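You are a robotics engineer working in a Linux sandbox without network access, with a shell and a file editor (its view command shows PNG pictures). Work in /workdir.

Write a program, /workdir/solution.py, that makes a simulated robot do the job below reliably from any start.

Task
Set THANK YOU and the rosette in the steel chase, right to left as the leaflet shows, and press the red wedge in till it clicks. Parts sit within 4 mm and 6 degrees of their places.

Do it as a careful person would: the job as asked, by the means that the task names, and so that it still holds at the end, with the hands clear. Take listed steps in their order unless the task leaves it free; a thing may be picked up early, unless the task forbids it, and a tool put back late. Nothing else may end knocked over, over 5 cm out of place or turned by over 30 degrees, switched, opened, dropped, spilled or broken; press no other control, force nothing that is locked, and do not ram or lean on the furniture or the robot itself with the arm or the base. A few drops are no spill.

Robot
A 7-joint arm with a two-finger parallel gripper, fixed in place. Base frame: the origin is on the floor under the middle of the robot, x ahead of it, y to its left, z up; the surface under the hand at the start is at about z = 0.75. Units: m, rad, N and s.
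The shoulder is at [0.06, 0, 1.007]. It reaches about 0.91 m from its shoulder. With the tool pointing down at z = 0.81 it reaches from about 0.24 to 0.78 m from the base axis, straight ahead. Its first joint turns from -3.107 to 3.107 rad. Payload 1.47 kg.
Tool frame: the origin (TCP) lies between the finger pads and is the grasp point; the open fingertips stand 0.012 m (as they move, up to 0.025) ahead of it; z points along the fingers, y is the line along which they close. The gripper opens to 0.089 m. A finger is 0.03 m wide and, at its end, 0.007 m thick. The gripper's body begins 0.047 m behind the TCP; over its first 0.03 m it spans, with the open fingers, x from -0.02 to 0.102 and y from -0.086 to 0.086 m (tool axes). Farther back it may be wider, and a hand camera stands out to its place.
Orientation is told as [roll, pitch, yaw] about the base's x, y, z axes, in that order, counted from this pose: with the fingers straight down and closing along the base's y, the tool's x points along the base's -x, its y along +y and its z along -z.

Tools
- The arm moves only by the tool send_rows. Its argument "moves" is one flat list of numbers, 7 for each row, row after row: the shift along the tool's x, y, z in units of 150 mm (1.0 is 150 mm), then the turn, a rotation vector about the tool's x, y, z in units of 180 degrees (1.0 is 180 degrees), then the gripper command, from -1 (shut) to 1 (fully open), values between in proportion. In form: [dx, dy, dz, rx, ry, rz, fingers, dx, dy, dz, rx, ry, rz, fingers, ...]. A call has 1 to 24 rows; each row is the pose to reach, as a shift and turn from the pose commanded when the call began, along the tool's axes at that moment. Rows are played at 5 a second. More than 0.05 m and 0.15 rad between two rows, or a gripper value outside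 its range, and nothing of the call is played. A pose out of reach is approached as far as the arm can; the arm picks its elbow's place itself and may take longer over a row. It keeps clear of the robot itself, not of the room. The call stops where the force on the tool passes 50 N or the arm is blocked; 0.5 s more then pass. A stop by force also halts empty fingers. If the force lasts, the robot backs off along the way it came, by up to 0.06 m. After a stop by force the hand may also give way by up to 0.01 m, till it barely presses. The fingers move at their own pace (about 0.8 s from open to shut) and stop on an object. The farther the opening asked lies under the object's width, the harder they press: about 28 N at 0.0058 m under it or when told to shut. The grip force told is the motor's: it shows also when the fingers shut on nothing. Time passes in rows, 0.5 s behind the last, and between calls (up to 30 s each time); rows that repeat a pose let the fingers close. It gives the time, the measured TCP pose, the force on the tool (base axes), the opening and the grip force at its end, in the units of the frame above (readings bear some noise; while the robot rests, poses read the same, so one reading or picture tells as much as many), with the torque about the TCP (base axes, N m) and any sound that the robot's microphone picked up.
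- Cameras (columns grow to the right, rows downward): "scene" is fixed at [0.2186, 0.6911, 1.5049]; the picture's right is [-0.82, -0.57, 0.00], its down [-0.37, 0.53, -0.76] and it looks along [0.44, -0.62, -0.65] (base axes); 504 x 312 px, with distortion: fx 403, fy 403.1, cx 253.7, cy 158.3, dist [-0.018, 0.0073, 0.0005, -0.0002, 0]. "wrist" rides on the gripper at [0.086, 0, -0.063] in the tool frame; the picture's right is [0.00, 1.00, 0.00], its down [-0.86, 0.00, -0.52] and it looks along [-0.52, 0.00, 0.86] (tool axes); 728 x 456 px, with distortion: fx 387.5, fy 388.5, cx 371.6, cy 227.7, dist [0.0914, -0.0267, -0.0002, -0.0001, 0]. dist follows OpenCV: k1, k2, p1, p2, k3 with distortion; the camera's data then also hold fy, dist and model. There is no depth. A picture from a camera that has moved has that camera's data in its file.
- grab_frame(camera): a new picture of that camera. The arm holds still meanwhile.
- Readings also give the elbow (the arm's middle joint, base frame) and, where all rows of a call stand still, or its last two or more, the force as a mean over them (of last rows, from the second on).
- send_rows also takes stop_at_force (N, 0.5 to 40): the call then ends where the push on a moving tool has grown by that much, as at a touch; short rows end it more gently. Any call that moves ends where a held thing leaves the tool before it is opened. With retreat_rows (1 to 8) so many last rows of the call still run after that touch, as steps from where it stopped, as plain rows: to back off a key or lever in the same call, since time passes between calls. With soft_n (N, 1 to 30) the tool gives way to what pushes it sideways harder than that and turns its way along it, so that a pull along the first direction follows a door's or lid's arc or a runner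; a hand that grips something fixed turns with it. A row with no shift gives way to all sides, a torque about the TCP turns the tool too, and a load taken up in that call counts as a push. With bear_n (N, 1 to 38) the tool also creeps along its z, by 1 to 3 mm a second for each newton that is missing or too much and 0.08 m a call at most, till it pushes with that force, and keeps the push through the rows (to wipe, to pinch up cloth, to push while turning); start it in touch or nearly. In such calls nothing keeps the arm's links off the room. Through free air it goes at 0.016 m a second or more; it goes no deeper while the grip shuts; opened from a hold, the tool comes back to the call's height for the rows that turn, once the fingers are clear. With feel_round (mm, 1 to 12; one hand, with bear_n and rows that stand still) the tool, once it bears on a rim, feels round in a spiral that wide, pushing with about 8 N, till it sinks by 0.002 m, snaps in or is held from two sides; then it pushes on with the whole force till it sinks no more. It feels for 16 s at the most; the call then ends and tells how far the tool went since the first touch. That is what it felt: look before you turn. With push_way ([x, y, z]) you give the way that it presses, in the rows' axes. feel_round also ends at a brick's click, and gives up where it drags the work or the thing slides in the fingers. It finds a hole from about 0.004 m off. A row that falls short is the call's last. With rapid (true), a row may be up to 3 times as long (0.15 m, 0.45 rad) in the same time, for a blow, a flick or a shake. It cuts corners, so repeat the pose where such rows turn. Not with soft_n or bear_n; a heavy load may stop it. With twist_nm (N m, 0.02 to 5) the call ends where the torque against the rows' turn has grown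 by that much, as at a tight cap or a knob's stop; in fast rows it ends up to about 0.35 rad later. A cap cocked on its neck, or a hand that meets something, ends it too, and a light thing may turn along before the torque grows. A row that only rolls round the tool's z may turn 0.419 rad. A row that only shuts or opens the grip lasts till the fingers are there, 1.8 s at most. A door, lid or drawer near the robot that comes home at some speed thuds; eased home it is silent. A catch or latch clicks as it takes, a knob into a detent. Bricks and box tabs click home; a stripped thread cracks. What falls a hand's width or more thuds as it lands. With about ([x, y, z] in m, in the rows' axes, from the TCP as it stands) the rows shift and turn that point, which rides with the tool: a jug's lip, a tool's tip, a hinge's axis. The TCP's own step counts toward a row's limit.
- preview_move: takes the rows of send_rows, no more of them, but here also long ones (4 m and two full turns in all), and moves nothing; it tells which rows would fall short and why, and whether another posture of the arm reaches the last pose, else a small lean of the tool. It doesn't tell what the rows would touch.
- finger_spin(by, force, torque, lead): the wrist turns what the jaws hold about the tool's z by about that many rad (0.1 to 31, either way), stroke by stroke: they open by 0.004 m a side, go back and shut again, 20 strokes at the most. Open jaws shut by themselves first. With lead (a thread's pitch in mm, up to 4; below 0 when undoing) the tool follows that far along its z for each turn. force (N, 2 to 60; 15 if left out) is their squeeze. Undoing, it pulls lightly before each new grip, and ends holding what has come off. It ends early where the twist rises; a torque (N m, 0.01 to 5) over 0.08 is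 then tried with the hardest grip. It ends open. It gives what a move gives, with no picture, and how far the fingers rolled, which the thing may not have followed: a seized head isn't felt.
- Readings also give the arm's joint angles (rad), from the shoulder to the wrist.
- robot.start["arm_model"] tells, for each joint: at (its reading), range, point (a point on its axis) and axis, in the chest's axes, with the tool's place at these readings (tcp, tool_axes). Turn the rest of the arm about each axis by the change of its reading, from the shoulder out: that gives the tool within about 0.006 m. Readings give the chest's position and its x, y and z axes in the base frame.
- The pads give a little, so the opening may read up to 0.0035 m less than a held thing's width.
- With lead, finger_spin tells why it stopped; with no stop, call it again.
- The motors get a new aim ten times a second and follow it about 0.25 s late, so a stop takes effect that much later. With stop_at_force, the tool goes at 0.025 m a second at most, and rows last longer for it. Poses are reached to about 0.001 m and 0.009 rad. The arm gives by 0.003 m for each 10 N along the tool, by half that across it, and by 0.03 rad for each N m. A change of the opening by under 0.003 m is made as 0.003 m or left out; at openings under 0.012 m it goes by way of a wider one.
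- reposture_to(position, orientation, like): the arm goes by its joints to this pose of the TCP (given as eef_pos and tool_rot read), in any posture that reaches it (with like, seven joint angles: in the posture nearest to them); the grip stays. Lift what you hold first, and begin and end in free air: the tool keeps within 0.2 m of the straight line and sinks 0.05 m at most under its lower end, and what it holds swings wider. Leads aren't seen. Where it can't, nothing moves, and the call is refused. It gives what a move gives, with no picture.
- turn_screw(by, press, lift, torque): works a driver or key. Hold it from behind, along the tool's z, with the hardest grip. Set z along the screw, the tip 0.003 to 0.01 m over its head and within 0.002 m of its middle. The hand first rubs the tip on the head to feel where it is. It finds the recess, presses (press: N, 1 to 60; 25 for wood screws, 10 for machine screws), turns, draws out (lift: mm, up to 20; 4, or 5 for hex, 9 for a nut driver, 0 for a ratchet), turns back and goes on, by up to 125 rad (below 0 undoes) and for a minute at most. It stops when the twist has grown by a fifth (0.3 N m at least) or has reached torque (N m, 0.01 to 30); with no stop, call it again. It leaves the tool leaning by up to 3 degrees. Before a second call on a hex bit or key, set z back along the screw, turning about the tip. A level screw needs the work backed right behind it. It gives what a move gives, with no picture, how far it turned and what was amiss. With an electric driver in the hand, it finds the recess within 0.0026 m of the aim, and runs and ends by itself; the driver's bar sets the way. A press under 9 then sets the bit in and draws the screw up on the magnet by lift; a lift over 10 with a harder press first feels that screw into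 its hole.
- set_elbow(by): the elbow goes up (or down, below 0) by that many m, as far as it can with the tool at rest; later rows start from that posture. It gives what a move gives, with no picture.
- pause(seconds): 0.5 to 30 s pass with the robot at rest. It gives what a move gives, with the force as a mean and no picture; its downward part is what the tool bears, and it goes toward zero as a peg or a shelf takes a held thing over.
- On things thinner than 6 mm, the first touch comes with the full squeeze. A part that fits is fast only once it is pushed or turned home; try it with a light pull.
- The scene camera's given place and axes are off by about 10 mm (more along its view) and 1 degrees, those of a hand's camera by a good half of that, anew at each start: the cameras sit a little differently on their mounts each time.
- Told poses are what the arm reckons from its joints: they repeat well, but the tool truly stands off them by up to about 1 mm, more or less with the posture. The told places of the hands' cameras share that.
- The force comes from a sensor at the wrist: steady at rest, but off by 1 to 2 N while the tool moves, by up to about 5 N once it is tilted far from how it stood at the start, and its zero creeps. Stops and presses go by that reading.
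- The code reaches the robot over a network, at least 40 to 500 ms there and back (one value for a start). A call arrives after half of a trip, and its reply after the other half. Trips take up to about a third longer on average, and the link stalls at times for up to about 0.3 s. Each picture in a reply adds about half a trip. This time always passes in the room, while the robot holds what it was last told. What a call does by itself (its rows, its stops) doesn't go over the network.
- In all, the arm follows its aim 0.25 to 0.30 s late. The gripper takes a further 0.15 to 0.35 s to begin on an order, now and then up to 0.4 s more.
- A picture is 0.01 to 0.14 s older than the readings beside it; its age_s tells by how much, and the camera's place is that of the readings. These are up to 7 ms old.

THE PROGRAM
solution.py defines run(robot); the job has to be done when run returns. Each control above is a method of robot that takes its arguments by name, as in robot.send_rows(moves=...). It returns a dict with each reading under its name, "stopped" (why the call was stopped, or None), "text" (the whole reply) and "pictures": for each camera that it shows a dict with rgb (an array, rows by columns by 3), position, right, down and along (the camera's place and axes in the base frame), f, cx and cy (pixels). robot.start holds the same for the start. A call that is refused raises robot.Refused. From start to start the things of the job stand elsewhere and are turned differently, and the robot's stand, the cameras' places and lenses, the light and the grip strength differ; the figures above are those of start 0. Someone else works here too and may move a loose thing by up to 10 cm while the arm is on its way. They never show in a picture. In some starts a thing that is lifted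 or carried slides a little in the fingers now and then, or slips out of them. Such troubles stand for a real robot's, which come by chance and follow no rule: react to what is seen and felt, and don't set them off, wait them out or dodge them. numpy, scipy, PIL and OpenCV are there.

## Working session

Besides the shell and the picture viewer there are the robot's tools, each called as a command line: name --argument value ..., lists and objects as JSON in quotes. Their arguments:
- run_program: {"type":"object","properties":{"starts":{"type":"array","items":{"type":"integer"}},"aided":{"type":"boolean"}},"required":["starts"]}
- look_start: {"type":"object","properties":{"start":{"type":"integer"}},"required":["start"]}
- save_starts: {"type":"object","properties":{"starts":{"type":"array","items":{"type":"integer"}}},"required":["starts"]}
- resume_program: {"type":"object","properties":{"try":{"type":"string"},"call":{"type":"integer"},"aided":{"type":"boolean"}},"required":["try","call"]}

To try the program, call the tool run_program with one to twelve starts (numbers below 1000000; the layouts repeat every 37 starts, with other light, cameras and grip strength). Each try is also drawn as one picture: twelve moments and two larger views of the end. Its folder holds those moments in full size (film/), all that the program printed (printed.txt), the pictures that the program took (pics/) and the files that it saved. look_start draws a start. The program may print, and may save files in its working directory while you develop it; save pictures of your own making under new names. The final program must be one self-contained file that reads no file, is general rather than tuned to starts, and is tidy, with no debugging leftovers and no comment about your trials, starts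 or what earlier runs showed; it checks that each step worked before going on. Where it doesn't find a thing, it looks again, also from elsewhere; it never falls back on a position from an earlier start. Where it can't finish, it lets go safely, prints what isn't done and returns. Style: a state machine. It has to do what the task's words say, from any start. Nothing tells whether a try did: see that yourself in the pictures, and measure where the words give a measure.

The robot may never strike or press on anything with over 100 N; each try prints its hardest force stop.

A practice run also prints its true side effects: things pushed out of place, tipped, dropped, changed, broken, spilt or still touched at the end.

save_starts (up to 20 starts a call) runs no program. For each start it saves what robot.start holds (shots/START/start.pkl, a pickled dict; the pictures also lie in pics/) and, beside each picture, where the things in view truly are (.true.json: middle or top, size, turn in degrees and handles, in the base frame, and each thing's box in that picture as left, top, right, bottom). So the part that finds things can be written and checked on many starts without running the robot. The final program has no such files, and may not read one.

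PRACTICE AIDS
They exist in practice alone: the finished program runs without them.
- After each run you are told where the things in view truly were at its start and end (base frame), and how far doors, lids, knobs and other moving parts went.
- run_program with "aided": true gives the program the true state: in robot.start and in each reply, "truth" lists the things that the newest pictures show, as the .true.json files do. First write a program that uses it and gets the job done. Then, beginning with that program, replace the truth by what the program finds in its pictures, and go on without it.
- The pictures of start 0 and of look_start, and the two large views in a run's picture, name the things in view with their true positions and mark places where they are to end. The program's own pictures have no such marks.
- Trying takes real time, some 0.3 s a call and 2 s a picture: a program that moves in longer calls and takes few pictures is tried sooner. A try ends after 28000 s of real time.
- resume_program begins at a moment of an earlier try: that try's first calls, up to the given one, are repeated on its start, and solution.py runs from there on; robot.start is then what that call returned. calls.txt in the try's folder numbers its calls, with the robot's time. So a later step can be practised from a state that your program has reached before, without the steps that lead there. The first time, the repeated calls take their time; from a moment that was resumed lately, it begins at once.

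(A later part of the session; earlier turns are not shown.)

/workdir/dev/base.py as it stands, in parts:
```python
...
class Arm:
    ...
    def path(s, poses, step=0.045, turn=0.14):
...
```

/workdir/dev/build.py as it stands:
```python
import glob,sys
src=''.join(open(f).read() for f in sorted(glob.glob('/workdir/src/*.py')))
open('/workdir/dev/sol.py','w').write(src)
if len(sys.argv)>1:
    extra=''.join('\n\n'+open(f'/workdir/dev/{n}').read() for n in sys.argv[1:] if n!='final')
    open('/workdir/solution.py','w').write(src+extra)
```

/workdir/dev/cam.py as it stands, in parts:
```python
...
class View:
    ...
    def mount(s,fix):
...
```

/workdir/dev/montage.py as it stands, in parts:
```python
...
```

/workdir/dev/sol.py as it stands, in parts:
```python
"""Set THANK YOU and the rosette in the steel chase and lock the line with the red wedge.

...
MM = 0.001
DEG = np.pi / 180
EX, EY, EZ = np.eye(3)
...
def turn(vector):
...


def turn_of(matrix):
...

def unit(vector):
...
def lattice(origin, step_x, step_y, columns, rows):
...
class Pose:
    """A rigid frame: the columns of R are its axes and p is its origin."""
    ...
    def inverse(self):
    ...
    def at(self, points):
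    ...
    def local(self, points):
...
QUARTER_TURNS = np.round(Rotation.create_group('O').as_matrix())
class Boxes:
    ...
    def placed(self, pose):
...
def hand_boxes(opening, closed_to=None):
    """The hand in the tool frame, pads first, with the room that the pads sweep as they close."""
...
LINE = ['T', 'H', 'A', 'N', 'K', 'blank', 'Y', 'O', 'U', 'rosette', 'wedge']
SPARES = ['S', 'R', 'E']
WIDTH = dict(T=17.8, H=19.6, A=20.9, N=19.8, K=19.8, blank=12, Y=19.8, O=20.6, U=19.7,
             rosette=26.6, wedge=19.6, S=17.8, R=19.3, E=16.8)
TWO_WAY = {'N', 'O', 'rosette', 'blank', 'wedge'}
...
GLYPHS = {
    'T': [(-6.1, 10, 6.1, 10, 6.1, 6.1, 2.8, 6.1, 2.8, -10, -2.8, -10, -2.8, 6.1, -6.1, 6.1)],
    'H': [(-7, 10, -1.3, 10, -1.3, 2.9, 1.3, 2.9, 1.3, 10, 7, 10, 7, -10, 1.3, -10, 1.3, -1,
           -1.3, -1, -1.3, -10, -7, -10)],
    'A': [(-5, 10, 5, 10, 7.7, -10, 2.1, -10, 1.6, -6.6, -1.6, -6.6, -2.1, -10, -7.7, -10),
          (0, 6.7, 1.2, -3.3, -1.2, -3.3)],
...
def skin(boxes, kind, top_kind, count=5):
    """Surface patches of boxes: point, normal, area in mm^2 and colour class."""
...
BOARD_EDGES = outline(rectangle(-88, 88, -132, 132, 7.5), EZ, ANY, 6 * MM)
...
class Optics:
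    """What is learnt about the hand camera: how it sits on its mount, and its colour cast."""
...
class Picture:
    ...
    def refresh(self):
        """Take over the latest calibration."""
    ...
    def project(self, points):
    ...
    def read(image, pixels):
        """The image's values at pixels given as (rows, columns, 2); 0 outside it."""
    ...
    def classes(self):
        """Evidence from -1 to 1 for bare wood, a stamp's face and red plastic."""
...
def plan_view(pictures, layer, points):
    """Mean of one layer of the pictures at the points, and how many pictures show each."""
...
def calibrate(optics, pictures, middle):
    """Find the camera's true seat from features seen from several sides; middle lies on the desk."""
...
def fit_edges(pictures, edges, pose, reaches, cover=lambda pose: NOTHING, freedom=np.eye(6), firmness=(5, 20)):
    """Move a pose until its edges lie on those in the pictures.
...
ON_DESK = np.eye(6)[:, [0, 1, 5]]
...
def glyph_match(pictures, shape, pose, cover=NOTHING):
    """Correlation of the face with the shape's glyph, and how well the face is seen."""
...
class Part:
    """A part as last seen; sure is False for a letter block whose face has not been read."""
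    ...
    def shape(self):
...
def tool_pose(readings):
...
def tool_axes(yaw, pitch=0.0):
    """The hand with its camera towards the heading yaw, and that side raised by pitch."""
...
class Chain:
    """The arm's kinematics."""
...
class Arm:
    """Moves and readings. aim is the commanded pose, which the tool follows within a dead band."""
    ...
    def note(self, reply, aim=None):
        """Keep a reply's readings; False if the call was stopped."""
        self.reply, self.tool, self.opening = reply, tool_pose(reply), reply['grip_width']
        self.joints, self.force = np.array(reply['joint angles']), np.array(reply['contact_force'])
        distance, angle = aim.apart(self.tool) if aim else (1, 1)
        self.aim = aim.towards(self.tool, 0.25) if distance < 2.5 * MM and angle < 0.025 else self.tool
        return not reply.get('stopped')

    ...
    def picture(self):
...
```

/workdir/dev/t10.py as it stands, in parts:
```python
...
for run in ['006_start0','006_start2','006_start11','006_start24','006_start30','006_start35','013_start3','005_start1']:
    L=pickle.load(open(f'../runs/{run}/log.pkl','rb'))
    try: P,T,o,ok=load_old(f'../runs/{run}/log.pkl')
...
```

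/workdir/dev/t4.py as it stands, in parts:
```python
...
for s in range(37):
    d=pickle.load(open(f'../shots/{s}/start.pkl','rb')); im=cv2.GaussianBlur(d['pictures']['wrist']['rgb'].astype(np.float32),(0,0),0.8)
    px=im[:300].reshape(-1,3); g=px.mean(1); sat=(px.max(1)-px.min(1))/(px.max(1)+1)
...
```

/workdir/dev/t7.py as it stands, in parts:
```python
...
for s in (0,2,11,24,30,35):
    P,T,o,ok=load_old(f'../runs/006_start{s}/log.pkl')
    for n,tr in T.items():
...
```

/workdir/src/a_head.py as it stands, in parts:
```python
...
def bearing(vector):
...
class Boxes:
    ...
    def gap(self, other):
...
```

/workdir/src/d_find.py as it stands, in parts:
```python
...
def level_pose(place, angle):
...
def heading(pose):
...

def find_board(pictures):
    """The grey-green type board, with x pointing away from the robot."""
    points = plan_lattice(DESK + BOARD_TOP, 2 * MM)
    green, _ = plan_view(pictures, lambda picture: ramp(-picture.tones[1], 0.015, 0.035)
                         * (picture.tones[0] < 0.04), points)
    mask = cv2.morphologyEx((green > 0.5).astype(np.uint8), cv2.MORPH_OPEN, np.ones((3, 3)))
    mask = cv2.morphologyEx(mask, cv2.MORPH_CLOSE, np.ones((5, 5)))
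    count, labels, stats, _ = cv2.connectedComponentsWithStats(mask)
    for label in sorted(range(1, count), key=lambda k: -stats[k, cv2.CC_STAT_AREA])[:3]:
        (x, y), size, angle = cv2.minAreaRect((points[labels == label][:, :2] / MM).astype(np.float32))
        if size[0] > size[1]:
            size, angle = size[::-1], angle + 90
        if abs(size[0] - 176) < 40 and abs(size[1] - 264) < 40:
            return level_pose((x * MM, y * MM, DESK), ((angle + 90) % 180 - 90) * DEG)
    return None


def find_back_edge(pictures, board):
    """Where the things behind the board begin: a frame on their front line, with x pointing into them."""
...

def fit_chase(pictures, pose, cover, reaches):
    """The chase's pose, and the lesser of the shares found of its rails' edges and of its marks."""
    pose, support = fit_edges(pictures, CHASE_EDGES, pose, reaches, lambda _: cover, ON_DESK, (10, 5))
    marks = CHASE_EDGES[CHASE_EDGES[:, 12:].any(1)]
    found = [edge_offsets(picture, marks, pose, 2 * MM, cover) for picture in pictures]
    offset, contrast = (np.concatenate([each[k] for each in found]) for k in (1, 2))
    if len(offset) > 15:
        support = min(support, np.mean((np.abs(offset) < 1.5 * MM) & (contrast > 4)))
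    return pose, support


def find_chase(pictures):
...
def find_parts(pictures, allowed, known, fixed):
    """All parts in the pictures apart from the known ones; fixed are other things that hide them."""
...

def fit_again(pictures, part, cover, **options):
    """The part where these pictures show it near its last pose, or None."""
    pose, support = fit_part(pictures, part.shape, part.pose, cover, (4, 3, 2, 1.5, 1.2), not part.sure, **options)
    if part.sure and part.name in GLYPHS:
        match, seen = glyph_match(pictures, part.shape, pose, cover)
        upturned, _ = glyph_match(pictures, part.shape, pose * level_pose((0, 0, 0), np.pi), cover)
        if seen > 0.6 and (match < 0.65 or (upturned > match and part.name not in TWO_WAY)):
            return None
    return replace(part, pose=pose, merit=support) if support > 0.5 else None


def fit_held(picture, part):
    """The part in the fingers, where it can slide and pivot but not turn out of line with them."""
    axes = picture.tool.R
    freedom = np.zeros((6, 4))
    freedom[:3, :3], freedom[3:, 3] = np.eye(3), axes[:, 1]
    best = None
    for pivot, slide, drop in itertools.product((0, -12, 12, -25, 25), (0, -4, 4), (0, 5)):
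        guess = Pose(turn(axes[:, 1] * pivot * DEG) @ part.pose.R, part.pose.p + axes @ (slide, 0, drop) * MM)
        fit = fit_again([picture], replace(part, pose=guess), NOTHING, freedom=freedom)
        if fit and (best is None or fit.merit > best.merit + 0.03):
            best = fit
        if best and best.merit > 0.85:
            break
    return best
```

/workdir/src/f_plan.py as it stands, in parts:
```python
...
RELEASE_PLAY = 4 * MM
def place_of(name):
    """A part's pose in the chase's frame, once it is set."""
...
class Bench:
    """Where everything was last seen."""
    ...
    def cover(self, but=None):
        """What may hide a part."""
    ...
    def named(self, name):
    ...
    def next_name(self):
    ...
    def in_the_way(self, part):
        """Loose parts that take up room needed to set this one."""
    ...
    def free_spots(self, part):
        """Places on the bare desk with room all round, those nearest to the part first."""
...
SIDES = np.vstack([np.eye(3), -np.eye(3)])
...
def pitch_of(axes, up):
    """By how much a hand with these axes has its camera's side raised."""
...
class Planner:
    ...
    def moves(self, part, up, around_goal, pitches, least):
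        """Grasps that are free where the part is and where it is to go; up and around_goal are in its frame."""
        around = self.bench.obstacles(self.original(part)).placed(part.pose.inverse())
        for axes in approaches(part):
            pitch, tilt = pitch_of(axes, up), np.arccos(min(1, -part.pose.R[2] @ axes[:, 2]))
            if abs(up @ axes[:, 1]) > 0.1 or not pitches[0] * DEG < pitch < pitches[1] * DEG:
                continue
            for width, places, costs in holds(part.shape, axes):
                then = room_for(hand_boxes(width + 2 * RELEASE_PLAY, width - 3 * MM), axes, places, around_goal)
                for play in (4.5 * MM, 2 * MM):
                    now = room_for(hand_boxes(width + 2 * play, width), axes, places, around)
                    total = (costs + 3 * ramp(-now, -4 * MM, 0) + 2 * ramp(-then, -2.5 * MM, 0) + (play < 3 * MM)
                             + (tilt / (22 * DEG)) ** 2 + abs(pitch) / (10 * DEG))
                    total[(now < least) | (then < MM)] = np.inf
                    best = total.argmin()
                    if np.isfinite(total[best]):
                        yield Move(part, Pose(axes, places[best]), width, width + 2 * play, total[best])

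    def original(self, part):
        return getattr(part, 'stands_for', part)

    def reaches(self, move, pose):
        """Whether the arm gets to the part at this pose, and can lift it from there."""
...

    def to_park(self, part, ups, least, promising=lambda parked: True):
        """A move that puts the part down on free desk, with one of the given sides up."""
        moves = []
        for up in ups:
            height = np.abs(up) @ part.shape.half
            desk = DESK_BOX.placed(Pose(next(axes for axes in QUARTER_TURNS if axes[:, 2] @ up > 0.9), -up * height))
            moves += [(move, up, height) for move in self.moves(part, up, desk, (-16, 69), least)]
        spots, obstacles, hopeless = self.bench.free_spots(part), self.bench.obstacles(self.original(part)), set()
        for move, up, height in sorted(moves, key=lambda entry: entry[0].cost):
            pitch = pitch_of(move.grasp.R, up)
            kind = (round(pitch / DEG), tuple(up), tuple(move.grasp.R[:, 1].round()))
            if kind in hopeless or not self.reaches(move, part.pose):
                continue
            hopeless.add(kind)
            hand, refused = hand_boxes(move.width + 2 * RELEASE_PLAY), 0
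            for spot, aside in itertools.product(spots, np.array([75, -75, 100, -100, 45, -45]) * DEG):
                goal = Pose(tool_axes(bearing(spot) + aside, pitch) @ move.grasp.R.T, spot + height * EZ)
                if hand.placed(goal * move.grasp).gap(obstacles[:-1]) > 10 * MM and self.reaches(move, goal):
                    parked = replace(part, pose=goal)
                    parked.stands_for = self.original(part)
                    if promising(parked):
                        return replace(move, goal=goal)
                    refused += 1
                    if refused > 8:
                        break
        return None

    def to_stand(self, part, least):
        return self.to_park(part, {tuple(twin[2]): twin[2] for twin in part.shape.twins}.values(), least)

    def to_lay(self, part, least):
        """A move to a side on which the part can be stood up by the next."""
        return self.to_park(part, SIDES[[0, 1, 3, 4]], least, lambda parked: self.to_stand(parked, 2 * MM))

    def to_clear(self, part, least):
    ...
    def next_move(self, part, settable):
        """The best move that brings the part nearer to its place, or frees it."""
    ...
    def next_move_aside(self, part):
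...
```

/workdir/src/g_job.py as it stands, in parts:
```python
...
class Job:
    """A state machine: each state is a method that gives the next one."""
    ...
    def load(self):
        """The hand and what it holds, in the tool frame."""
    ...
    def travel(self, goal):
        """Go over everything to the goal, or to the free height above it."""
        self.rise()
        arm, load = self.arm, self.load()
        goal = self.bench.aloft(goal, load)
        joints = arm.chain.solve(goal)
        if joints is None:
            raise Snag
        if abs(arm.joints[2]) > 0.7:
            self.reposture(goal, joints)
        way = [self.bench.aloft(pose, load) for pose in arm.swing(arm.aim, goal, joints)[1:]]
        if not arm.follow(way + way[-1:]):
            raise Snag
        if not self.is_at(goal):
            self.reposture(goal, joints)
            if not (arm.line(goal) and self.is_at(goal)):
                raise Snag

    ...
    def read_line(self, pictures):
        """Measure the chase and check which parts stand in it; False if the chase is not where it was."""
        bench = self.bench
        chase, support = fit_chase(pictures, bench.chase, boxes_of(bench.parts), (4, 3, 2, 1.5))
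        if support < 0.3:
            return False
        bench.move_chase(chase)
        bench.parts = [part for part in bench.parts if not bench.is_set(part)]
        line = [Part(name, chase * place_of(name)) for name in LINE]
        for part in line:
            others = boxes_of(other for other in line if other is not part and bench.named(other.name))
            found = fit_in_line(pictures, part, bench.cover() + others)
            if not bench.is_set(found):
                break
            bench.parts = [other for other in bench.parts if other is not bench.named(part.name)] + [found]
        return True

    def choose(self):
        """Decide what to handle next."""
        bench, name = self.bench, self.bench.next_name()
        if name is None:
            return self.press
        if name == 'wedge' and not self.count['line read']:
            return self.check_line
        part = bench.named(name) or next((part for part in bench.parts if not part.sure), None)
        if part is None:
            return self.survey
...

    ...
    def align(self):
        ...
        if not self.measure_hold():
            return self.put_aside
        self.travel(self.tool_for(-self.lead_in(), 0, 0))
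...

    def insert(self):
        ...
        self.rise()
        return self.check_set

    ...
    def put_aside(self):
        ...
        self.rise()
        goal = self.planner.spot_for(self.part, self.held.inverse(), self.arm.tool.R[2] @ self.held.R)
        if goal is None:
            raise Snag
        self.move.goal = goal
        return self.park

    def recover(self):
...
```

```bash
cd /workdir; python3 - <<'E'
import re
def sub(path,a,b,count=1):
    s=open(path).read()
    assert s.count(a)>=1,(path,a)
    open(path,'w').write(s.replace(a,b) if count==0 else s.replace(a,b,count))
sub('src/d_find.py','def fit_chase(pictures, pose, cover, reaches):','def fit_chase(pictures, pose, cover, reaches, freedom=ON_DESK):')
sub('src/d_find.py','lambda _: cover, ON_DESK, (10, 5))','lambda _: cover, freedom, (10, 5))')
sub('src/d_find.py','def fit_held(picture, part):','''def fit_in_line(pictures, part, cover):
    """The part, if the pictures show its top about where it should stand in the chase."""
    seen = fit_again(pictures, part, cover, firmness=(3, 4))
    if seen is None:
        return None
    if part.name in GLYPHS:
        return seen if glyph_match(pictures, part.shape, seen.pose, cover)[0] > 0.65 else None
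    up = seen.pose.R[2].round()
    top = seen.pose.at(part.shape.half * (lattice(-0.4 * (EX + EY), 0.2 * EX, 0.2 * EY, 5, 5) + up))
    colour, _ = plan_view(pictures, lambda picture: picture.classes[int(part.shape.skin[0, 7])], top)
    return seen if colour.mean() > 0 else None


def fit_held(picture, part):''')
s=open('src/f_plan.py').read()
i=s.index('    def to_park(self'); j=s.index('    def to_stand(self')
s=s[:i]+'''    def parkings(self, move, up):
        """Poses on the free desk, with the given side up, to which the move can take its part."""
        pitch, height = pitch_of(move.grasp.R, up), np.abs(up) @ move.part.shape.half
        hand, obstacles = hand_boxes(move.width + 2 * RELEASE_PLAY), self.bench.obstacles(move.part)[:-1]
        for spot in self.bench.free_spots(move.part):
            for aside in np.array([75, -75, 100, -100, 45, -45]) * DEG:
                goal = Pose(tool_axes(bearing(spot) + aside, pitch) @ move.grasp.R.T, spot + height * EZ)
                if hand.placed(goal * move.grasp).gap(obstacles) > 10 * MM and self.reaches(move, goal):
                    yield goal

    def to_park(self, part, ups, least, promising=lambda goal: True):
        """A move that puts the part down on free desk, with one of the given sides up."""
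        moves, tried = [], set()
        for up in ups:
            axes = next(axes for axes in QUARTER_TURNS if axes[:, 2] @ up > 0.9)
            desk = DESK_BOX.placed(Pose(axes, -up * part.shape.half))
            moves += [(move, up) for move in self.moves(part, up, desk, (-16, 69), least)]
        for move, up in sorted(moves, key=lambda entry: entry[0].cost):
            kind = (round(pitch_of(move.grasp.R, up) / DEG), tuple(up), tuple(move.grasp.R[:, 1].round()))
            if kind not in tried and self.reaches(move, part.pose):
                tried.add(kind)
                goal = next(filter(promising, itertools.islice(self.parkings(move, up), 8)), None)
                if goal:
                    return replace(move, goal=goal)
        return None

'''+s[j:]
s=s.replace('''        return self.to_park(part, SIDES[[0, 1, 3, 4]], least, lambda parked: self.to_stand(parked, 2 * MM))
''','''        def could_stand(goal):
            here, part.pose = part.pose, goal
            move = self.to_stand(part, 2 * MM)
            part.pose = here
            return move

        return self.to_park(part, SIDES[[0, 1, 3, 4]], least, could_stand)
''')
s=s.replace('''    def original(self, part):
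        return getattr(part, 'stands_for', part)

''','').replace('self.original(part)','part')
open('src/f_plan.py','w').write(s)
sub('src/g_job.py','''        goal = self.planner.spot_for(self.part, self.held.inverse(), self.arm.tool.R[2] @ self.held.R)
        if goal is None:
            raise Snag
        self.move.goal = goal
        return self.park
''','''        up = SIDES[(SIDES @ (self.arm.tool.R[2] @ self.held.R)).argmax()]
        self.move.grasp = self.held.inverse()
        self.move.goal = next(self.planner.parkings(self.move, up), None)
        return self.park if self.move.goal else self.finish
''')
E
cat > dev/hk.py <<'E'
import pickle, time, traceback, functools
np.set_printoptions(precision=3,suppress=True,linewidth=170)
LOG=[]; TRUTH={}; OUT=open('log.txt','w'); JOB=[None]; STATE=['']; EVENTS=Counter()
def say(*a):
    print(*a,file=OUT); OUT.flush()
def short(n):
    n=n.replace('letter ','').replace(' block','').replace(' space','').replace('locking ','')
    return n.upper() if len(n)==1 else n
def f(v): return ' '.join(f'{x:.1f}' for x in np.ravel(v))
def rel(a,b):
    d=a.inverse()*b; return f(d.p*1e3)+' / '+f(turn_of(d.R)/DEG)
def tilt_of(part): return np.degrees(np.arccos(np.clip(max((part.pose.R@t)[2,2] for t in part.shape.twins),-1,1)))
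def show(part):
    if part is None: return 'None'
    s=f"{part.name}{'' if part.sure else '?'} m{part.merit:.2f} @{f(part.pose.p*1e3)} t{tilt_of(part):.0f} y{heading(part.pose)/DEG:.0f}"
    if TRUTH:
        n=min((n for n in TRUTH if n in WIDTH),key=lambda n:np.linalg.norm(part.pose.p-TRUTH[n]['centre'])-0.004*(n==part.name)); t=TRUTH[n]
        s+=f" [true {n} d{np.linalg.norm(part.pose.p-t['centre'])*1e3:.1f} t{t['tilt']} y{t['yaw']:.0f}]"
    return s
def _picture(self):
    r=self.robot.grab_frame(camera='wrist'); d=r['pictures']['wrist']; j=JOB[0]
    for t in r.get('truth',[]): TRUTH[short(t['name'])]=t
    pk=lambda p:p and (p.R,p.p)
    LOG.append(dict(data={k:v for k,v in d.items() if k!='rgb'},tool=pk(self.tool),opening=self.opening,mount=self.optics.mount.copy(),white=self.optics.white.copy(),truth=dict(TRUTH),state=STATE[0],joints=self.joints,
       bench=dict(board=pk(j.bench.board),back=pk(j.bench.back),chase=pk(j.bench.chase),parts=[(p.name,pk(p.pose),p.merit,p.sure) for p in j.bench.parts]),part=j.part and (j.part.name,pk(j.part.pose),j.part.merit,j.part.sure),held=pk(j.held)))
    say(f'    pic {len(LOG)-1}')
    return Picture(d,self.tool,self.opening,self.optics)
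Arm.picture=_picture
_note=Arm.note
def note(self,reply,aim=None):
    r=_note(self,reply,aim)
    if reply.get('stopped') or reply.get('heard'):
        say('    STOP',reply.get('stopped'),'heard',reply.get('heard'),'at',f(self.tool.p*1e3),'F',f(self.force),'w',f(self.opening*1e3))
        if reply.get('heard'): EVENTS['heard '+str(reply['heard'])]+=1
    return r
Arm.note=note
def wrap_state(name):
    fn=getattr(Job,name)
    @functools.wraps(fn)
    def w(self):
        JOB[0]=self; STATE[0]=name; t=time.process_time(); EVENTS[name]+=1
        say(f"{self.arm.reply['time_s']:.0f}s {name} {self.part.name if self.part else ''} J3={self.arm.joints[2]:.1f}")
        before=list(self.bench.parts)
        try: r=fn(self)
        except Exception as e:
            say('  EXC',type(e).__name__,str(e)[:200],[(x.name,x.lineno) for x in traceback.extract_tb(e.__traceback__)[1:]][-4:]); EVENTS['exc']+=1; raise
        if name in('survey','study','check_line','inspect'):
            for p in self.bench.parts:
                if p not in before: say('     ',show(p))
            if name=='survey' and self.bench.chase: say('     chase',f(self.bench.chase.p*1e3),f(heading(self.bench.chase)/DEG),TRUTH.get('steel chase',{}).get('centre'),TRUTH.get('steel chase',{}).get('yaw'),'back',f(self.bench.board.local(self.bench.back.p)*1e3))
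        if name=='choose' and r and r.__name__=='pick':
            m=self.move; say('   move',show(m.part),'sets' if m.sets else 'to '+f(m.goal.p*1e3)+' up '+f(m.goal.R[2]),f'cost {m.cost:.1f} w {m.width*1e3:.0f}/{m.opening*1e3:.0f} pitch {pitch_of(m.grasp.R,m.part.pose.R[2])/DEG:.0f}>{pitch_of(m.grasp.R,m.goal.R[2])/DEG:.0f} tip',f((m.grasp.at(TIP_AHEAD*EZ)@m.grasp.R)*1e3))
        if time.process_time()-t>3: say(f'   cpu {time.process_time()-t:.0f}')
        return r
    setattr(Job,name,w)
for n in ['survey','choose','study','check_line','pick','park','align','insert','check_set','put_aside','recover','press','inspect','finish']:
    if hasattr(Job,n): wrap_state(n)
def wrap_fit(name,arg):
    fn=globals()[name]
    def w(*a,**k):
        r=fn(*a,**k)
        if name!='fit_again' or STATE[0]=='pick': say('     ',name,show(r),rel(a[arg].pose,r.pose) if r else a[arg].name)
        return r
    globals()[name]=w
wrap_fit('fit_again',1); wrap_fit('fit_held',1); wrap_fit('fit_in_line',1)
_fc=fit_chase
def fit_chase(pictures,pose,*a,**k):
    r=_fc(pictures,pose,*a,**k)
    if len(pictures)<4: say('      fit_chase',rel(pose,r[0]),round(r[1],2))
    return r
_grip=Arm.grip
def grip(self,o):
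    r=_grip(self,o); say('    grip',f(o*1e3),'->',f(self.opening*1e3)); return r
Arm.grip=grip
_rp=Arm.reposture
def rp(self,*a):
    say('    REPOSTURE from',self.joints); EVENTS['reposture']+=1; return _rp(self,*a)
Arm.reposture=rp
def verdict():
    if 'steel chase' not in TRUTH: return ''
    c=TRUTH['steel chase']; C=level_pose(np.r_[c['centre'][:2],DESK],c['yaw']*DEG); bad=[]
    for n in LINE:
        t=TRUTH.get(n)
        if t is None: bad.append(n+' unseen'); continue
        d=(C.local(t['centre'])-place_of(n).p)*1e3; m=180 if n in TWO_WAY else 360; dy=(t['yaw']-c['yaw']+m/2)%m-m/2; tl=t['tilt'] if n!='blank' else min(t['tilt'],180-t['tilt'])
        if np.abs(d).max()>2.6 or abs(dy)>3 or tl>3: bad.append(f'{n} {f(d)} y{dy:.0f} t{tl}')
    return 'ALL SET' if not bad else 'OFF: '+'; '.join(bad)
def run(robot):
    job=Job(robot)
    try: job.run()
    except Exception: traceback.print_exc(file=OUT); print(traceback.format_exc()[-600:])
    pickle.dump(dict(log=LOG,start={k:v for k,v in robot.start.items() if k!='pictures'}),open('log.pkl','wb'))
    s=f"t={job.arm.reply['time_s']:.0f} pics={len(LOG)} cpu={time.process_time():.0f} {dict(EVENTS)} {verdict()}"
    say(s); print(s)
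E
cat > dev/util.py <<'E'
import pickle, time, glob, os
from sol import *
import sol
from montage import montage
np.set_printoptions(precision=3,suppress=True,linewidth=170)
def short(n):
    n=n.replace('letter ','').replace(' block','').replace(' space','').replace('locking ','')
    return n.upper() if len(n)==1 else n
def f(v): return ' '.join(f'{x:.1f}' for x in np.ravel(v))
def rel(a,b):
    d=a.inverse()*b; return f(d.p*1e3)+' / '+f(turn_of(d.R)/DEG)
def load_old(path,n=6):
    L=pickle.load(open(path,'rb')); o=Optics()
    P=[Picture(r['pictures']['wrist'],tool_pose(r['state']),r['state']['grip_width'],o) for r in L]
    T={short(t['name']):t for r in L for t in r.get('truth',[])}
    B=np.array(T['type board']['centre']); B[2]=0.75
    ok=calibrate(o,P[:n],B)
    [p.refresh() for p in P]
    return P,T,o,ok
class Run:
    def __init__(self,no):
        self.dir=no if isinstance(no,str) else sorted(glob.glob(f'/workdir/runs/{no[0]:03d}_start{no[1]}'))[0]
        d=pickle.load(open(self.dir+'/log.pkl','rb')); self.log,self.start=d['log'],d['start']
        self.files=sorted(glob.glob(self.dir+'/pics/*_wrist.png'),key=lambda p:int(os.path.basename(p).split('_')[0]))[-len(self.log):]
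        self.optics=Optics(); self.optics.mount=self.log[-1]['mount']; self.optics.white=self.log[-1]['white']; self.optics.margin=7
    def pic(self,k):
        e=self.log[k]; return Picture(dict(e['data'],rgb=cv2.imread(self.files[k])[...,::-1].copy()),Pose(*e['tool']),e['opening'],self.optics)
    def bench(self,k):
        e=self.log[k]['bench']; b=Bench()
        for n in('board','back','chase'): setattr(b,n,e[n] and Pose(*e[n]))
        b.parts=[Part(n,Pose(*p),m,s) for n,p,m,s in e['parts']]; return b
    def part(self,k):
        n,p,m,s=self.log[k]['part']; return Part(n,Pose(*p),m,s)
    def held(self,k): return Pose(*self.log[k]['held'])
    def truth(self,k): return self.log[k]['truth']
def true_pose(t): return Pose(turn(EZ*t['yaw']*DEG),t['centre'])
def draw(pic,items,centre=None,size=0.03,out=200,gamma=0.7):
    """items: list of (edges,pose,colour)"""
    if centre is None: k=out/pic.raw.shape[1]; A=np.array([[k,0,0],[0,k,0]]); shape=(out,int(pic.raw.shape[0]*k))
    else:
        uv=pic.project(centre); s=size*pic.focal[0]/pic.camera.local(centre)[2]; k=out/2/s
        A=np.array([[k,0,out/2-k*uv[0]],[0,k,out/2-k*uv[1]]]); shape=(out,out)
    im=cv2.warpAffine(np.ascontiguousarray(pic.raw[...,::-1]),A,shape,flags=cv2.INTER_CUBIC)
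    im=(255*(im/255.)**gamma).astype(np.uint8)
    for e,pose,col in items:
        sight=unit(pose.local(pic.eye)-e[:,:3]); f=(e[:,6:9]*sight).sum(1); b=(e[:,9:12]*sight).sum(1)
        keep=np.where(~e[:,9:12].any(1),f>0.1,(f>0)&(b<=0))
        for u in pic.project(pose.at(e[keep,:3]))@A[:,:2].T+A[:,2]:
            if np.abs(u).max()<5000: cv2.circle(im,(int(u[0]*16),int(u[1]*16)),16,col,-1,cv2.LINE_AA,4)
    return im
def report(parts,T):
    o=[]
    for n in LINE+SPARES:
        p=next((p for p in parts if p.name==n),None)
        if p is None: o.append(f'{n}:MISSING'); continue
        if n not in T: continue
        t=T[n]; tilt=np.degrees(np.arccos(np.clip(p.pose.R[2,2],-1,1)))
        if n=='blank': tilt=min(tilt,180-tilt); tt=min(t['tilt'],180-t['tilt'])
        else: tt=t['tilt']
        d=np.linalg.norm(p.pose.p-t['centre'])*1e3
        dy=(np.degrees(heading(p.pose))-t['yaw']+180)%360-180
        if n in TWO_WAY: dy=(dy+90)%180-90
        bad=d>2.5 or abs(tilt-tt)>4 or (abs(dy)>4 and tt<45)
        if bad or tt>5 or not p.sure or n in('blank','wedge') or p.merit<1.05: o.append(f"{'BAD ' if bad else ''}{n}{'' if p.sure else '?'}:m{p.merit:.2f} d{d:.1f} t{tilt:.0f}/{tt}"+(f' y{dy:.0f}' if tt<45 else ''))
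    return ' | '.join(o)
E
cat > dev/t8.py <<'E'
from util import *
import sys
for s in [int(a) for a in sys.argv[1:]] or (0,2,11,24,30,35):
    P,T,o,ok=load_old(f'../runs/006_start{s}/log.pkl'); t=time.time()
    B=Bench(); b=find_board(P); B.board,sup=fit_edges(P,BOARD_EDGES,b,(8,5,3,1.5),freedom=ON_DESK); B.back=find_back_edge(P,B.board)
    B.chase=find_chase(P)
    B.parts=find_parts(P,B.in_front,[],B.cover())
    print(s,report(B.parts,T),round(time.time()-t,1))
    start=pickle.load(open(f'../shots/{s}/start.pkl','rb'))
    pickle.dump((B,T,start),open(f'bench{s}.pkl','wb'))
E
cat > dev/t11.py <<'E'
from util import *
import sys
for s in [int(a) for a in sys.argv[1:]] or (0,2,11,24,30,35):
    B,T,start=pickle.load(open(f'bench{s}.pkl','rb')); pl=Planner(B,Chain(start)); print('start',s)
    for k in range(30):
        n=B.next_name()
        if n is None: break
        part=B.named(n) or next((p for p in B.parts if not p.sure),None)
        if part is None: print('  missing',n); B.parts.append(Part(n,B.chase*place_of(n))); continue
        bl=B.in_the_way(part) if part.sure else []
        t=time.time(); m=pl.next_move_aside(bl[0]) if bl else pl.next_move(part,part.sure)
        if m is None: print('  NO MOVE',n); part.pose=B.chase*place_of(n); part.sure=True; part.name=n; continue
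        print('  ',n,m.part.name,'up',f(m.part.pose.R[2]),'sets' if m.sets else 'to '+f(m.goal.p*1e3)+' up '+f(m.goal.R[2]),f'cost {m.cost:.1f} w {m.width*1e3:.0f}/{m.opening*1e3:.0f} pitch {pitch_of(m.grasp.R,m.part.pose.R[2])/DEG:.0f}>{pitch_of(m.grasp.R,m.goal.R[2])/DEG:.0f} tip',f((m.grasp.at(TIP_AHEAD*EZ)@m.grasp.R)*1e3),round(time.time()-t,1))
        m.part.pose=m.goal; m.part.sure=True
E
python3 dev/build.py; cd dev; python3 t8.py; python3 t11.py 0 2
```

```text
0 BAD blank:m0.90 d1.2 t5/0 y0 | BAD Y?:m1.15 d57.1 t90/90 | O:MISSING | wedge:m0.92 d1.0 t91/90 17.1
2 BAD blank:m0.72 d1.9 t2/0 y4 | U:m1.21 d1.3 t26/27 y0 | rosette:m1.07 d1.0 t21/20 y1 | wedge:m0.91 d2.2 t77/78 14.3
11 T:m1.21 d0.9 t22/22 y0 | A:m1.19 d0.7 t27/26 y1 | blank:m0.86 d1.2 t87/89 | wedge:m0.93 d1.7 t102/101 13.6
24 N?:m1.28 d1.2 t70/74 | blank:m1.01 d1.3 t1/0 y1 | O:m1.23 d0.3 t23/23 y0 | wedge:m0.94 d1.3 t72/72 15.0
30 blank:m0.95 d0.9 t1/0 y-1 | O:m1.23 d0.8 t21/21 y-0 | rosette:m1.10 d0.7 t17/17 y-1 | wedge:m0.95 d1.1 t98/99 14.0
35 T:m1.21 d0.7 t22/22 y-0 | H?:m1.24 d1.5 t89/90 | blank:m0.99 d1.2 t1/0 y-0 | wedge:m0.87 d1.8 t89/90 15.7
start 0
   T T up -0.0 0.0 1.0 sets cost 2.9 w 24/33 pitch -0>0 tip 0.0 0.0 -4.0 0.2
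   H H up 0.0 0.0 1.0 sets cost 2.6 w 24/33 pitch -0>-0 tip 7.5 0.0 1.0 0.2
   A A up -0.0 -0.0 1.0 sets cost 4.9 w 24/33 pitch -0>0 tip -7.5 0.0 -7.0 0.2
   N N up -0.0 -0.0 1.0 sets cost 5.8 w 24/28 pitch -0>0 tip 7.5 0.0 -2.0 0.4
   K K up -0.0 0.0 1.0 sets cost 2.8 w 24/33 pitch 1>-0 tip 7.5 0.0 1.0 0.2
   blank blank up -0.1 0.0 -1.0 sets cost 5.1 w 24/33 pitch 5>-0 tip 10.5 0.0 -0.0 0.4
   Y Y up -1.0 -0.0 -0.0 to 430.0 200.0 761.6 up 0.0 0.0 1.0 cost 10.7 w 24/33 pitch -23>68 tip 4.5 0.0 -2.0 0.1
   Y Y up 0.0 0.0 1.0 sets cost 2.6 w 24/33 pitch -0>-0 tip 7.5 0.0 1.0 0.1
   O Y up -1.0 -0.0 0.0 to 430.0 200.0 761.6 up 0.0 0.0 1.0 cost 10.5 w 24/33 pitch -21>68 tip 4.5 0.0 -2.0 0.1
  missing O
   U U up -0.0 0.0 1.0 sets cost 2.6 w 24/33 pitch 1>-0 tip 7.5 0.0 1.0 0.2
   rosette rosette up 0.0 0.0 1.0 sets cost 2.0 w 24/33 pitch 0>0 tip -4.5 0.0 1.0 0.3
   wedge wedge up -1.0 0.0 -0.0 to 455.0 -150.0 767.8 up 0.0 0.0 1.0 cost 11.8 w 24/33 pitch -24>68 tip -1.5 0.0 1.0 0.1
   wedge wedge up 0.0 0.0 1.0 sets cost 2.5 w 16/25 pitch 0>0 tip 0.0 0.0 -7.0 0.4
start 2
   T T up 0.0 -0.0 1.0 sets cost 2.1 w 24/33 pitch 0>0 tip 0.0 0.0 1.0 0.2
   H H up -0.0 0.0 1.0 sets cost 2.6 w 24/33 pitch 0>-0 tip 7.5 0.0 1.0 0.2
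   A A up 0.0 -0.0 1.0 sets cost 3.2 w 24/33 pitch 1>0 tip -6.0 0.0 1.0 0.2
   N N up 0.0 -0.0 1.0 sets cost 2.6 w 24/33 pitch 0>0 tip 7.5 0.0 1.0 0.4
   K K up -0.0 0.0 1.0 sets cost 2.6 w 24/33 pitch 0>-0 tip 7.5 0.0 1.0 0.2
   blank blank up -0.0 -0.0 -1.0 sets cost 5.0 w 24/33 pitch -1>0 tip 10.5 0.0 0.0 0.4
   Y Y up 0.0 0.0 1.0 sets cost 2.7 w 24/33 pitch -2>-0 tip 7.5 0.0 1.0 0.2
   O O up 0.0 0.0 1.0 sets cost 2.6 w 24/33 pitch 0>0 tip -7.5 0.0 1.0 0.4
   U U up 0.3 0.3 0.9 sets cost 4.6 w 24/33 pitch 20>0 tip -7.5 0.0 -1.0 0.2
   rosette rosette up -0.0 0.4 0.9 sets cost 2.9 w 24/33 pitch -0>0 tip -4.5 0.0 1.0 0.3
   wedge wedge up -0.9 0.3 0.2 to 430.0 -200.0 767.8 up 0.0 0.0 1.0 cost 10.3 w 24/33 pitch -8>68 tip -1.5 0.0 1.0 0.1
   wedge wedge up 0.0 0.0 1.0 sets cost 2.5 w 16/25 pitch 0>0 tip 0.0 0.0 -7.0 0.4
```

```bash
cd /workdir; python3 dev/build.py hk.py
```

```text
(no output)
```

run_program --starts '[1]' --aided true

```text
start 1: the program ran to its end; ended at 1469 s after 725 calls; force stops 0; side effects: none; picture: runs/016_start1/film.png
truly, at the start (base frame, m): steel chase middle [0.42, 0.103, 0.757], turned -119.0 degrees; letter t block middle [0.623, -0.033, 0.77], turned 165.0 degrees; letter h block middle [0.693, 0.002, 0.77], turned -90.0 degrees; letter a block middle [0.705, 0.105, 0.77], turned -170.0 degrees; letter n block middle [0.519, -0.102, 0.76], turned -159.0 degrees; letter k block middle [0.693, -0.05, 0.77], turned -90.0 degrees; blank space block middle [0.584, -0.051, 0.768], turned 92.0 degrees; letter y block middle [0.581, 0.106, 0.77], turned -90.0 degrees; letter o block middle [0.637, 0.106, 0.77], turned -90.0 degrees; letter u block middle [0.638, -0.116, 0.77], turned 31.0 degrees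; rosette block middle [0.581, 0.054, 0.77], turned -90.0 degrees; locking wedge middle [0.581, -0.102, 0.776], turned -90.0 degrees; letter s block middle [0.637, 0.002, 0.77], turned -90.0 degrees; letter r block middle [0.637, 0.054, 0.77], turned -90.0 degrees; type board middle [0.637, 0.002, 0.755], turned -90.0 degrees; letter e block middle [0.693, 0.054, 0.77], turned -90.0 degrees
truly, at the end (base frame, m): steel chase middle [0.42, 0.103, 0.757], turned -119.0 degrees; letter t block middle [0.37, 0.013, 0.766], turned -119.0 degrees; letter h block middle [0.38, 0.03, 0.766], turned -119.0 degrees; letter a block middle [0.39, 0.048, 0.766], turned -119.0 degrees; letter n block middle [0.4, 0.066, 0.766], turned -119.0 degrees; letter k block middle [0.409, 0.083, 0.766], turned -119.0 degrees; blank space block middle [0.417, 0.097, 0.764], turned -119.0 degrees; letter y block middle [0.424, 0.112, 0.766], turned -119.0 degrees; letter o block middle [0.434, 0.129, 0.766], turned -119.0 degrees; letter u block middle [0.444, 0.147, 0.766], turned -119.0 degrees; rosette block middle [0.456, 0.169, 0.766], turned 61.0 degrees; locking wedge middle [0.468, 0.191, 0.772], turned 62.0 degrees; type board middle [0.637, 0.002, 0.755], turned -90.0 degrees; stamped sheet middle [0.672, 0.259, 0.75], its own corners [[0.524, 0.365, 0.75], [0.523, 0.155, 0.75], [0.82, 0.154, 0.75], [0.821, 0.364, 0.75]], 100% lying open; letter e block middle [0.693, 0.054, 0.77], turned -90.0 degrees; clear hood middle [0.807, 0.019, 0.784], turned -93.0 degrees
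Not done: not seen set in the chase: blank, Y, O, U, rosette, wedge.
t=1468 pics=152 cpu=92 {'survey': 1, 'reposture': 2, 'choose': 30, 'pick': 23, 'align': 17, 'exc': 2, 'recover': 2, 'study': 17, 'park': 8, 'insert': 31, 'check_set': 12, 'put_aside': 3, 'check_line': 1, 'press': 1, 'heard snap': 1, 'inspect': 1, 'finish': 1} ALL SET
```

```bash
cd /workdir; grep -v "pic \|grip" runs/016_start1/log.txt | cut -c1-190 | head -150
```

```text
0s survey  J3=-0.9
    REPOSTURE from [ 1.377 -0.824 -0.89   2.133 -0.607  1.6   -2.482]
      fit_chase -0.3 -0.2 0.0 / 0.0 0.0 0.0 0.9
      fit_in_line None T
      K m1.24 @693.5 -50.2 769.3 t0 y-90 [true K d0.9 t0 y-90]
      A m1.23 @705.5 105.3 769.4 t0 y-170 [true A d0.8 t0 y-170]
      U m1.24 @638.4 -116.3 769.4 t1 y31 [true U d0.8 t0 y31]
      H m1.24 @693.4 1.7 769.5 t1 y-90 [true H d0.7 t0 y-90]
      E m1.23 @693.4 53.7 769.4 t0 y-90 [true E d0.8 t0 y-90]
      O m1.24 @637.2 105.8 769.3 t1 y-90 [true O d0.8 t0 y-90]
      S m1.21 @637.3 1.6 769.4 t1 y-90 [true S d0.8 t0 y-90]
      R m1.22 @637.2 53.8 769.4 t1 y-90 [true R d0.7 t0 y-90]
      T m1.24 @623.2 -33.4 769.4 t1 y165 [true T d0.8 t0 y165]
      Y m1.23 @581.3 105.9 769.6 t1 y-90 [true Y d0.5 t0 y-90]
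      rosette m1.15 @581.3 53.7 769.4 t1 y90 [true rosette d0.7 t0 y-90]
      wedge m0.86 @581.2 -102.3 775.7 t0 y88 [true wedge d0.5 t0 y-90]
      blank m0.97 @584.1 -51.3 767.5 t0 y92 [true blank d0.6 t0 y92]
      N? m1.21 @519.6 -102.0 760.1 t88 y22 [true N d0.6 t90 y-159]
     chase 420.0 103.1 750.0 -118.8 [0.42, 0.103, 0.757] -119.0 back 117.0 -0.0 0.0
   cpu 21
44s choose  J3=0.1
   move T m1.24 @623.2 -33.4 769.4 t1 y165 [true T d0.8 t0 y165] sets cost 4.5 w 24/33 pitch 1>0 tip 0.0 0.0 -5.0
44s pick T J3=0.1
      fit_again T m0.91 @623.2 -33.4 769.4 t1 y164 [true T d0.8 t0 y165] 0.0 0.0 -0.0 / -0.0 -0.0 -1.1
80s align T J3=0.1
    STOP stopped in row 18: the held thing left the tool; the commanded pose is now the measured one heard None at 530.5 -13.4 847.1 F 0.3 0.4 0.1 w 0.0
  EXC Snag  [('align', 1664), ('travel', 1443)]
86s recover T J3=-0.1
86s study T J3=-0.1
      T? m0.88 @411.3 -40.0 762.2 t74 y-17 [true T d0.8 t180 y160]
   cpu 6
115s choose T J3=-0.3
115s study N J3=-0.3
      N m1.20 @519.8 -101.8 759.8 t91 y-100 [true N d0.8 t90 y-159]
134s choose N J3=-0.9
134s study T J3=-0.9
    REPOSTURE from [ 0.567 -0.293 -0.822  2.288 -0.124  0.892  2.594]
      T? m1.21 @412.2 -40.1 761.7 t179 y160 [true T d0.4 t180 y160]
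154s choose T J3=-0.4
   move T? m1.21 @412.2 -40.1 761.7 t179 y160 [true T d0.4 t180 y160] to 430.0 -100.0 762.0 up 0.0 -1.0 0.0 cost 10.2 w 18/27 pitch -23>68 tip 4.5 0.0 -1.0
154s pick T J3=-0.4
      fit_again T? m0.83 @411.8 -40.5 761.7 t179 y160 [true T d0.6 t180 y160] 0.2 -0.5 -0.0 / 0.0 0.0 -0.2
178s park T J3=-0.2
196s study T J3=-0.3
      T m1.17 @430.1 -99.3 762.0 t88 y-28 [true T d0.3 t90 y-27]
215s choose T J3=-0.1
   move T m1.17 @430.1 -99.3 762.0 t88 y-28 [true T d0.3 t90 y-27] to 430.0 -150.0 761.6 up 0.0 -0.0 1.0 cost 10.0 w 18/27 pitch -21>68 tip 6.0 0.0 0.0
215s pick T J3=-0.1
      fit_again T m0.83 @430.2 -98.9 762.0 t88 y-28 [true T d0.2 t90 y-27] -0.0 0.0 0.4 / 0.0 -0.0 0.0
233s park T J3=-0.3
247s study T J3=-0.4
      T m1.22 @430.5 -149.3 761.6 t0 y-34 [true T d0.6 t0 y-34]
262s choose T J3=-0.1
   move T m1.22 @430.5 -149.3 761.6 t0 y-34 [true T d0.6 t0 y-34] sets cost 2.1 w 24/33 pitch -0>0 tip 0.0 0.0 1.0
262s pick T J3=-0.1
      fit_again T m0.76 @430.6 -149.3 761.6 t0 y-34 [true T d0.7 t0 y-34] 0.1 0.1 0.0 / -0.0 -0.0 0.2
278s align T J3=-0.2
      fit_held T m0.86 @374.4 19.7 816.3 t1 y-119 [true T d0.9 t1 y-119] -1.3 -0.0 0.2 / 0.0 -0.8 0.0
      fit_chase 0.0 0.0 0.0 / 0.0 0.0 -0.1 0.88
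288s insert T J3=0.2
      fit_held T m0.89 @374.4 19.0 778.5 t1 y-119 [true T d1.2 t1 y-119] -0.1 0.2 -0.5 / -0.0 -0.2 0.0
      fit_chase 0.0 -0.0 0.0 / 0.0 0.0 0.1 0.9
302s check_set T J3=0.2
      fit_in_line T m0.84 @370.6 13.6 765.5 t1 y-119 [true T d1.0 t0 y-119] -0.1 -0.2 -0.1 / -0.5 -0.5 -0.2
304s choose T J3=0.2
   move H m1.24 @693.4 1.7 769.5 t1 y-90 [true H d0.7 t0 y-90] sets cost 2.6 w 24/33 pitch 0>-0 tip 7.5 0.0 1.0
304s pick H J3=0.2
      fit_again H m0.89 @693.2 1.6 769.5 t1 y-90 [true H d0.7 t0 y-90] 0.1 -0.3 0.0 / -0.0 0.0 0.6
321s align H J3=0.3
      fit_held H m0.73 @382.3 35.3 816.8 t0 y-119 [true H d0.8 t1 y-118] 0.5 0.2 -0.2 / -0.0 -0.3 -0.0
      fit_chase -0.0 -0.2 0.0 / 0.0 0.0 -0.1 0.71
330s insert H J3=0.3
      fit_held H m0.89 @382.9 35.6 779.5 t0 y-119 [true H d0.7 t0 y-118] 0.2 -0.1 -0.4 / -0.0 0.2 0.0
      fit_chase 0.0 0.1 0.0 / 0.0 0.0 0.2 0.94
345s check_set H J3=0.3
      fit_in_line H m0.74 @380.3 30.2 765.5 t0 y-119 [true H d1.0 t0 y-119] -0.0 0.2 -0.1 / 0.1 -0.4 -0.3
347s choose H J3=0.3
   move A m1.23 @705.5 105.3 769.4 t0 y-170 [true A d0.8 t0 y-170] sets cost 2.6 w 24/33 pitch -0>-0 tip 7.5 0.0 1.0
347s pick A J3=0.3
      fit_again A m0.89 @705.0 105.1 769.4 t0 y-170 [true A d0.7 t0 y-170] 0.5 0.0 -0.0 / -0.0 -0.0 -0.2
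360s align A J3=0.1
      fit_held A m0.80 @392.5 53.6 815.5 t1 y-119 [true A d0.8 t0 y-119] 0.3 -0.3 -0.3 / 0.0 0.6 -0.0
      fit_chase 0.0 -0.1 0.0 / 0.0 0.0 -0.2 0.91
369s insert A J3=0.2
      fit_held A m0.88 @392.7 54.1 779.2 t0 y-119 [true A d1.3 t1 y-119] -0.1 -0.0 0.2 / -0.0 0.2 -0.0
      fit_chase 0.0 0.2 0.0 / 0.0 0.0 0.1 0.95
    STOP stopped in row 7: the force on the tool changed by as much as was asked; the commanded pose now lies on the row's line, as far along as the tool got heard None at 397.4 60.8 797.7 F
377s insert A J3=0.3
      fit_held A m0.87 @393.0 53.8 779.0 t0 y-119 [true A d1.0 t1 y-119] 0.1 -0.1 -0.1 / 0.0 -0.2 -0.0
      fit_chase 0.0 -0.1 0.0 / 0.0 0.0 0.0 0.95
390s check_set A J3=0.2
      fit_in_line A m0.70 @390.2 48.7 764.9 t1 y-119 [true A d1.1 t0 y-119] -0.4 0.1 -0.7 / -0.2 0.6 -0.1
391s choose A J3=0.2
   move N m1.20 @519.8 -101.8 759.8 t91 y-100 [true N d0.8 t90 y-159] to 455.0 -125.0 761.6 up -0.0 0.0 1.0 cost 10.9 w 24/33 pitch -23>68 tip 4.5 0.0 -2.0
391s pick N J3=0.2
      fit_again None N
405s study N J3=0.1
      N m1.20 @450.1 -69.1 759.9 t90 y19 [true N d0.2 t90 y38]
435s choose N J3=0.3
435s study N J3=0.3
      N m1.21 @450.3 -69.0 759.7 t90 y115 [true N d0.5 t90 y38]
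452s choose N J3=0.3
   move N m1.21 @450.3 -69.0 759.7 t90 y115 [true N d0.5 t90 y38] to 455.0 -75.0 761.6 up -0.0 0.0 1.0 cost 11.2 w 24/33 pitch -30>60 tip 3.0 0.0 -4.0
452s pick N J3=0.3
      fit_again N m0.79 @451.1 -68.8 759.7 t90 y115 [true N d1.1 t90 y38] -0.0 -0.0 -0.8 / -0.1 0.0 0.0
475s park N J3=0.3
494s study N J3=-0.0
      N m1.21 @456.1 -75.3 761.6 t0 y-115 [true N d0.5 t0 y-115]
510s choose N J3=0.2
   move N m1.21 @456.1 -75.3 761.6 t0 y-115 [true N d0.5 t0 y-115] sets cost 2.7 w 24/33 pitch -0>-0 tip 7.5 0.0 1.0
510s pick N J3=0.2
      fit_again N m0.75 @455.9 -75.3 761.6 t0 y-114 [true N d0.5 t0 y-115] 0.1 -0.2 -0.0 / 0.0 0.0 0.1
529s align N J3=0.1
      fit_held N m0.83 @402.9 71.7 816.5 t0 y-119 [true N d0.6 t0 y-118] -0.0 0.0 0.1 / -0.0 0.4 -0.0
      fit_chase 0.0 -0.0 0.0 / 0.0 0.0 -0.1 0.91
537s insert N J3=0.3
      fit_held N m0.87 @403.4 71.7 779.0 t0 y-119 [true N d0.5 t0 y-119] 0.0 0.5 0.3 / 0.0 0.2 -0.0
      fit_chase 0.0 0.4 0.0 / 0.0 0.0 0.1 0.95
550s check_set N J3=0.3
      fit_in_line N m0.77 @400.0 66.4 765.6 t0 y-118 [true N d0.7 t0 y-118] 0.1 -0.2 -0.0 / 0.2 -0.4 0.6
552s choose N J3=0.3
   move K m1.24 @693.5 -50.2 769.3 t0 y-90 [true K d0.9 t0 y-90] sets cost 2.6 w 24/33 pitch 0>-0 tip 7.5 0.0 1.0
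552s pick K J3=0.3
      fit_again K m0.90 @693.0 -50.5 769.3 t0 y-89 [true K d0.9 t0 y-90] 0.2 -0.5 0.0 / -0.0 0.0 0.2
564s align K J3=0.2
      fit_held K m0.80 @413.3 90.0 816.1 t1 y-119 [true K d0.3 t1 y-119] 0.2 0.1 -0.3 / 0.0 0.8 0.0
      fit_chase 0.0 -0.3 0.0 / 0.0 0.0 -0.1 0.92
572s insert K J3=0.3
      fit_held K m0.88 @412.4 90.1 779.1 t0 y-119 [true K d1.0 t0 y-119] -0.1 -0.0 -0.1 / -0.0 -0.1 0.0
      fit_chase -0.0 0.0 0.0 / 0.0 0.0 0.0 0.95
588s check_set K J3=0.3
      fit_in_line K m0.72 @410.1 84.4 765.1 t0 y-119 [true K d1.1 t0 y-119] -0.3 0.3 -0.5 / 0.1 -0.0 0.0
590s choose K J3=0.3
590s study blank J3=0.3
      blank m0.96 @584.0 -51.4 767.6 t1 y93 [true blank d0.5 t0 y92]
603s choose blank J3=-0.4
   move blank m0.96 @584.0 -51.4 767.6 t1 y93 [true blank d0.5 t0 y92] sets cost 5.1 w 24/33 pitch 0>0 tip -12.0 0.0 -1.0
603s pick blank J3=-0.4
      fit_again blank m0.91 @583.9 -51.6 767.6 t1 y92 [true blank d0.8 t0 y92] -0.3 -0.1 -0.0 / -0.0 0.0 0.5
624s align blank J3=0.2
      fit_held blank m0.99 @421.6 104.5 814.2 t3 y-119 [true blank d1.1 t1 y-119] -0.9 -0.2 0.4 / 0.0 -3.4 0.0
      fit_chase 0.0 0.1 0.0 / 0.0 0.0 -0.0 0.91
638s insert blank J3=0.2
      fit_held blank m0.98 @419.8 103.5 777.3 t2 y-119 [true blank d1.2 t3 y-119] 0.1 0.3 -0.0 / -0.0 -2.0 0.0
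      fit_chase 0.0 -0.2 0.0 / 0.0 0.0 -0.0 0.96
651s check_set blank J3=0.2
      fit_in_line blank m0.90 @417.3 97.4 763.6 t0 y-119 [true blank d0.7 t0 y-119] 1.0 -0.4 0.2 / -0.1 -0.2 0.1
653s choose blank J3=0.2
   move Y m1.23 @581.3 105.9 769.6 t1 y-90 [true Y d0.5 t0 y-90] sets cost 2.6 w 24/33 pitch 0>-0 tip 7.5 0.0 1.0
653s pick Y J3=0.2
```

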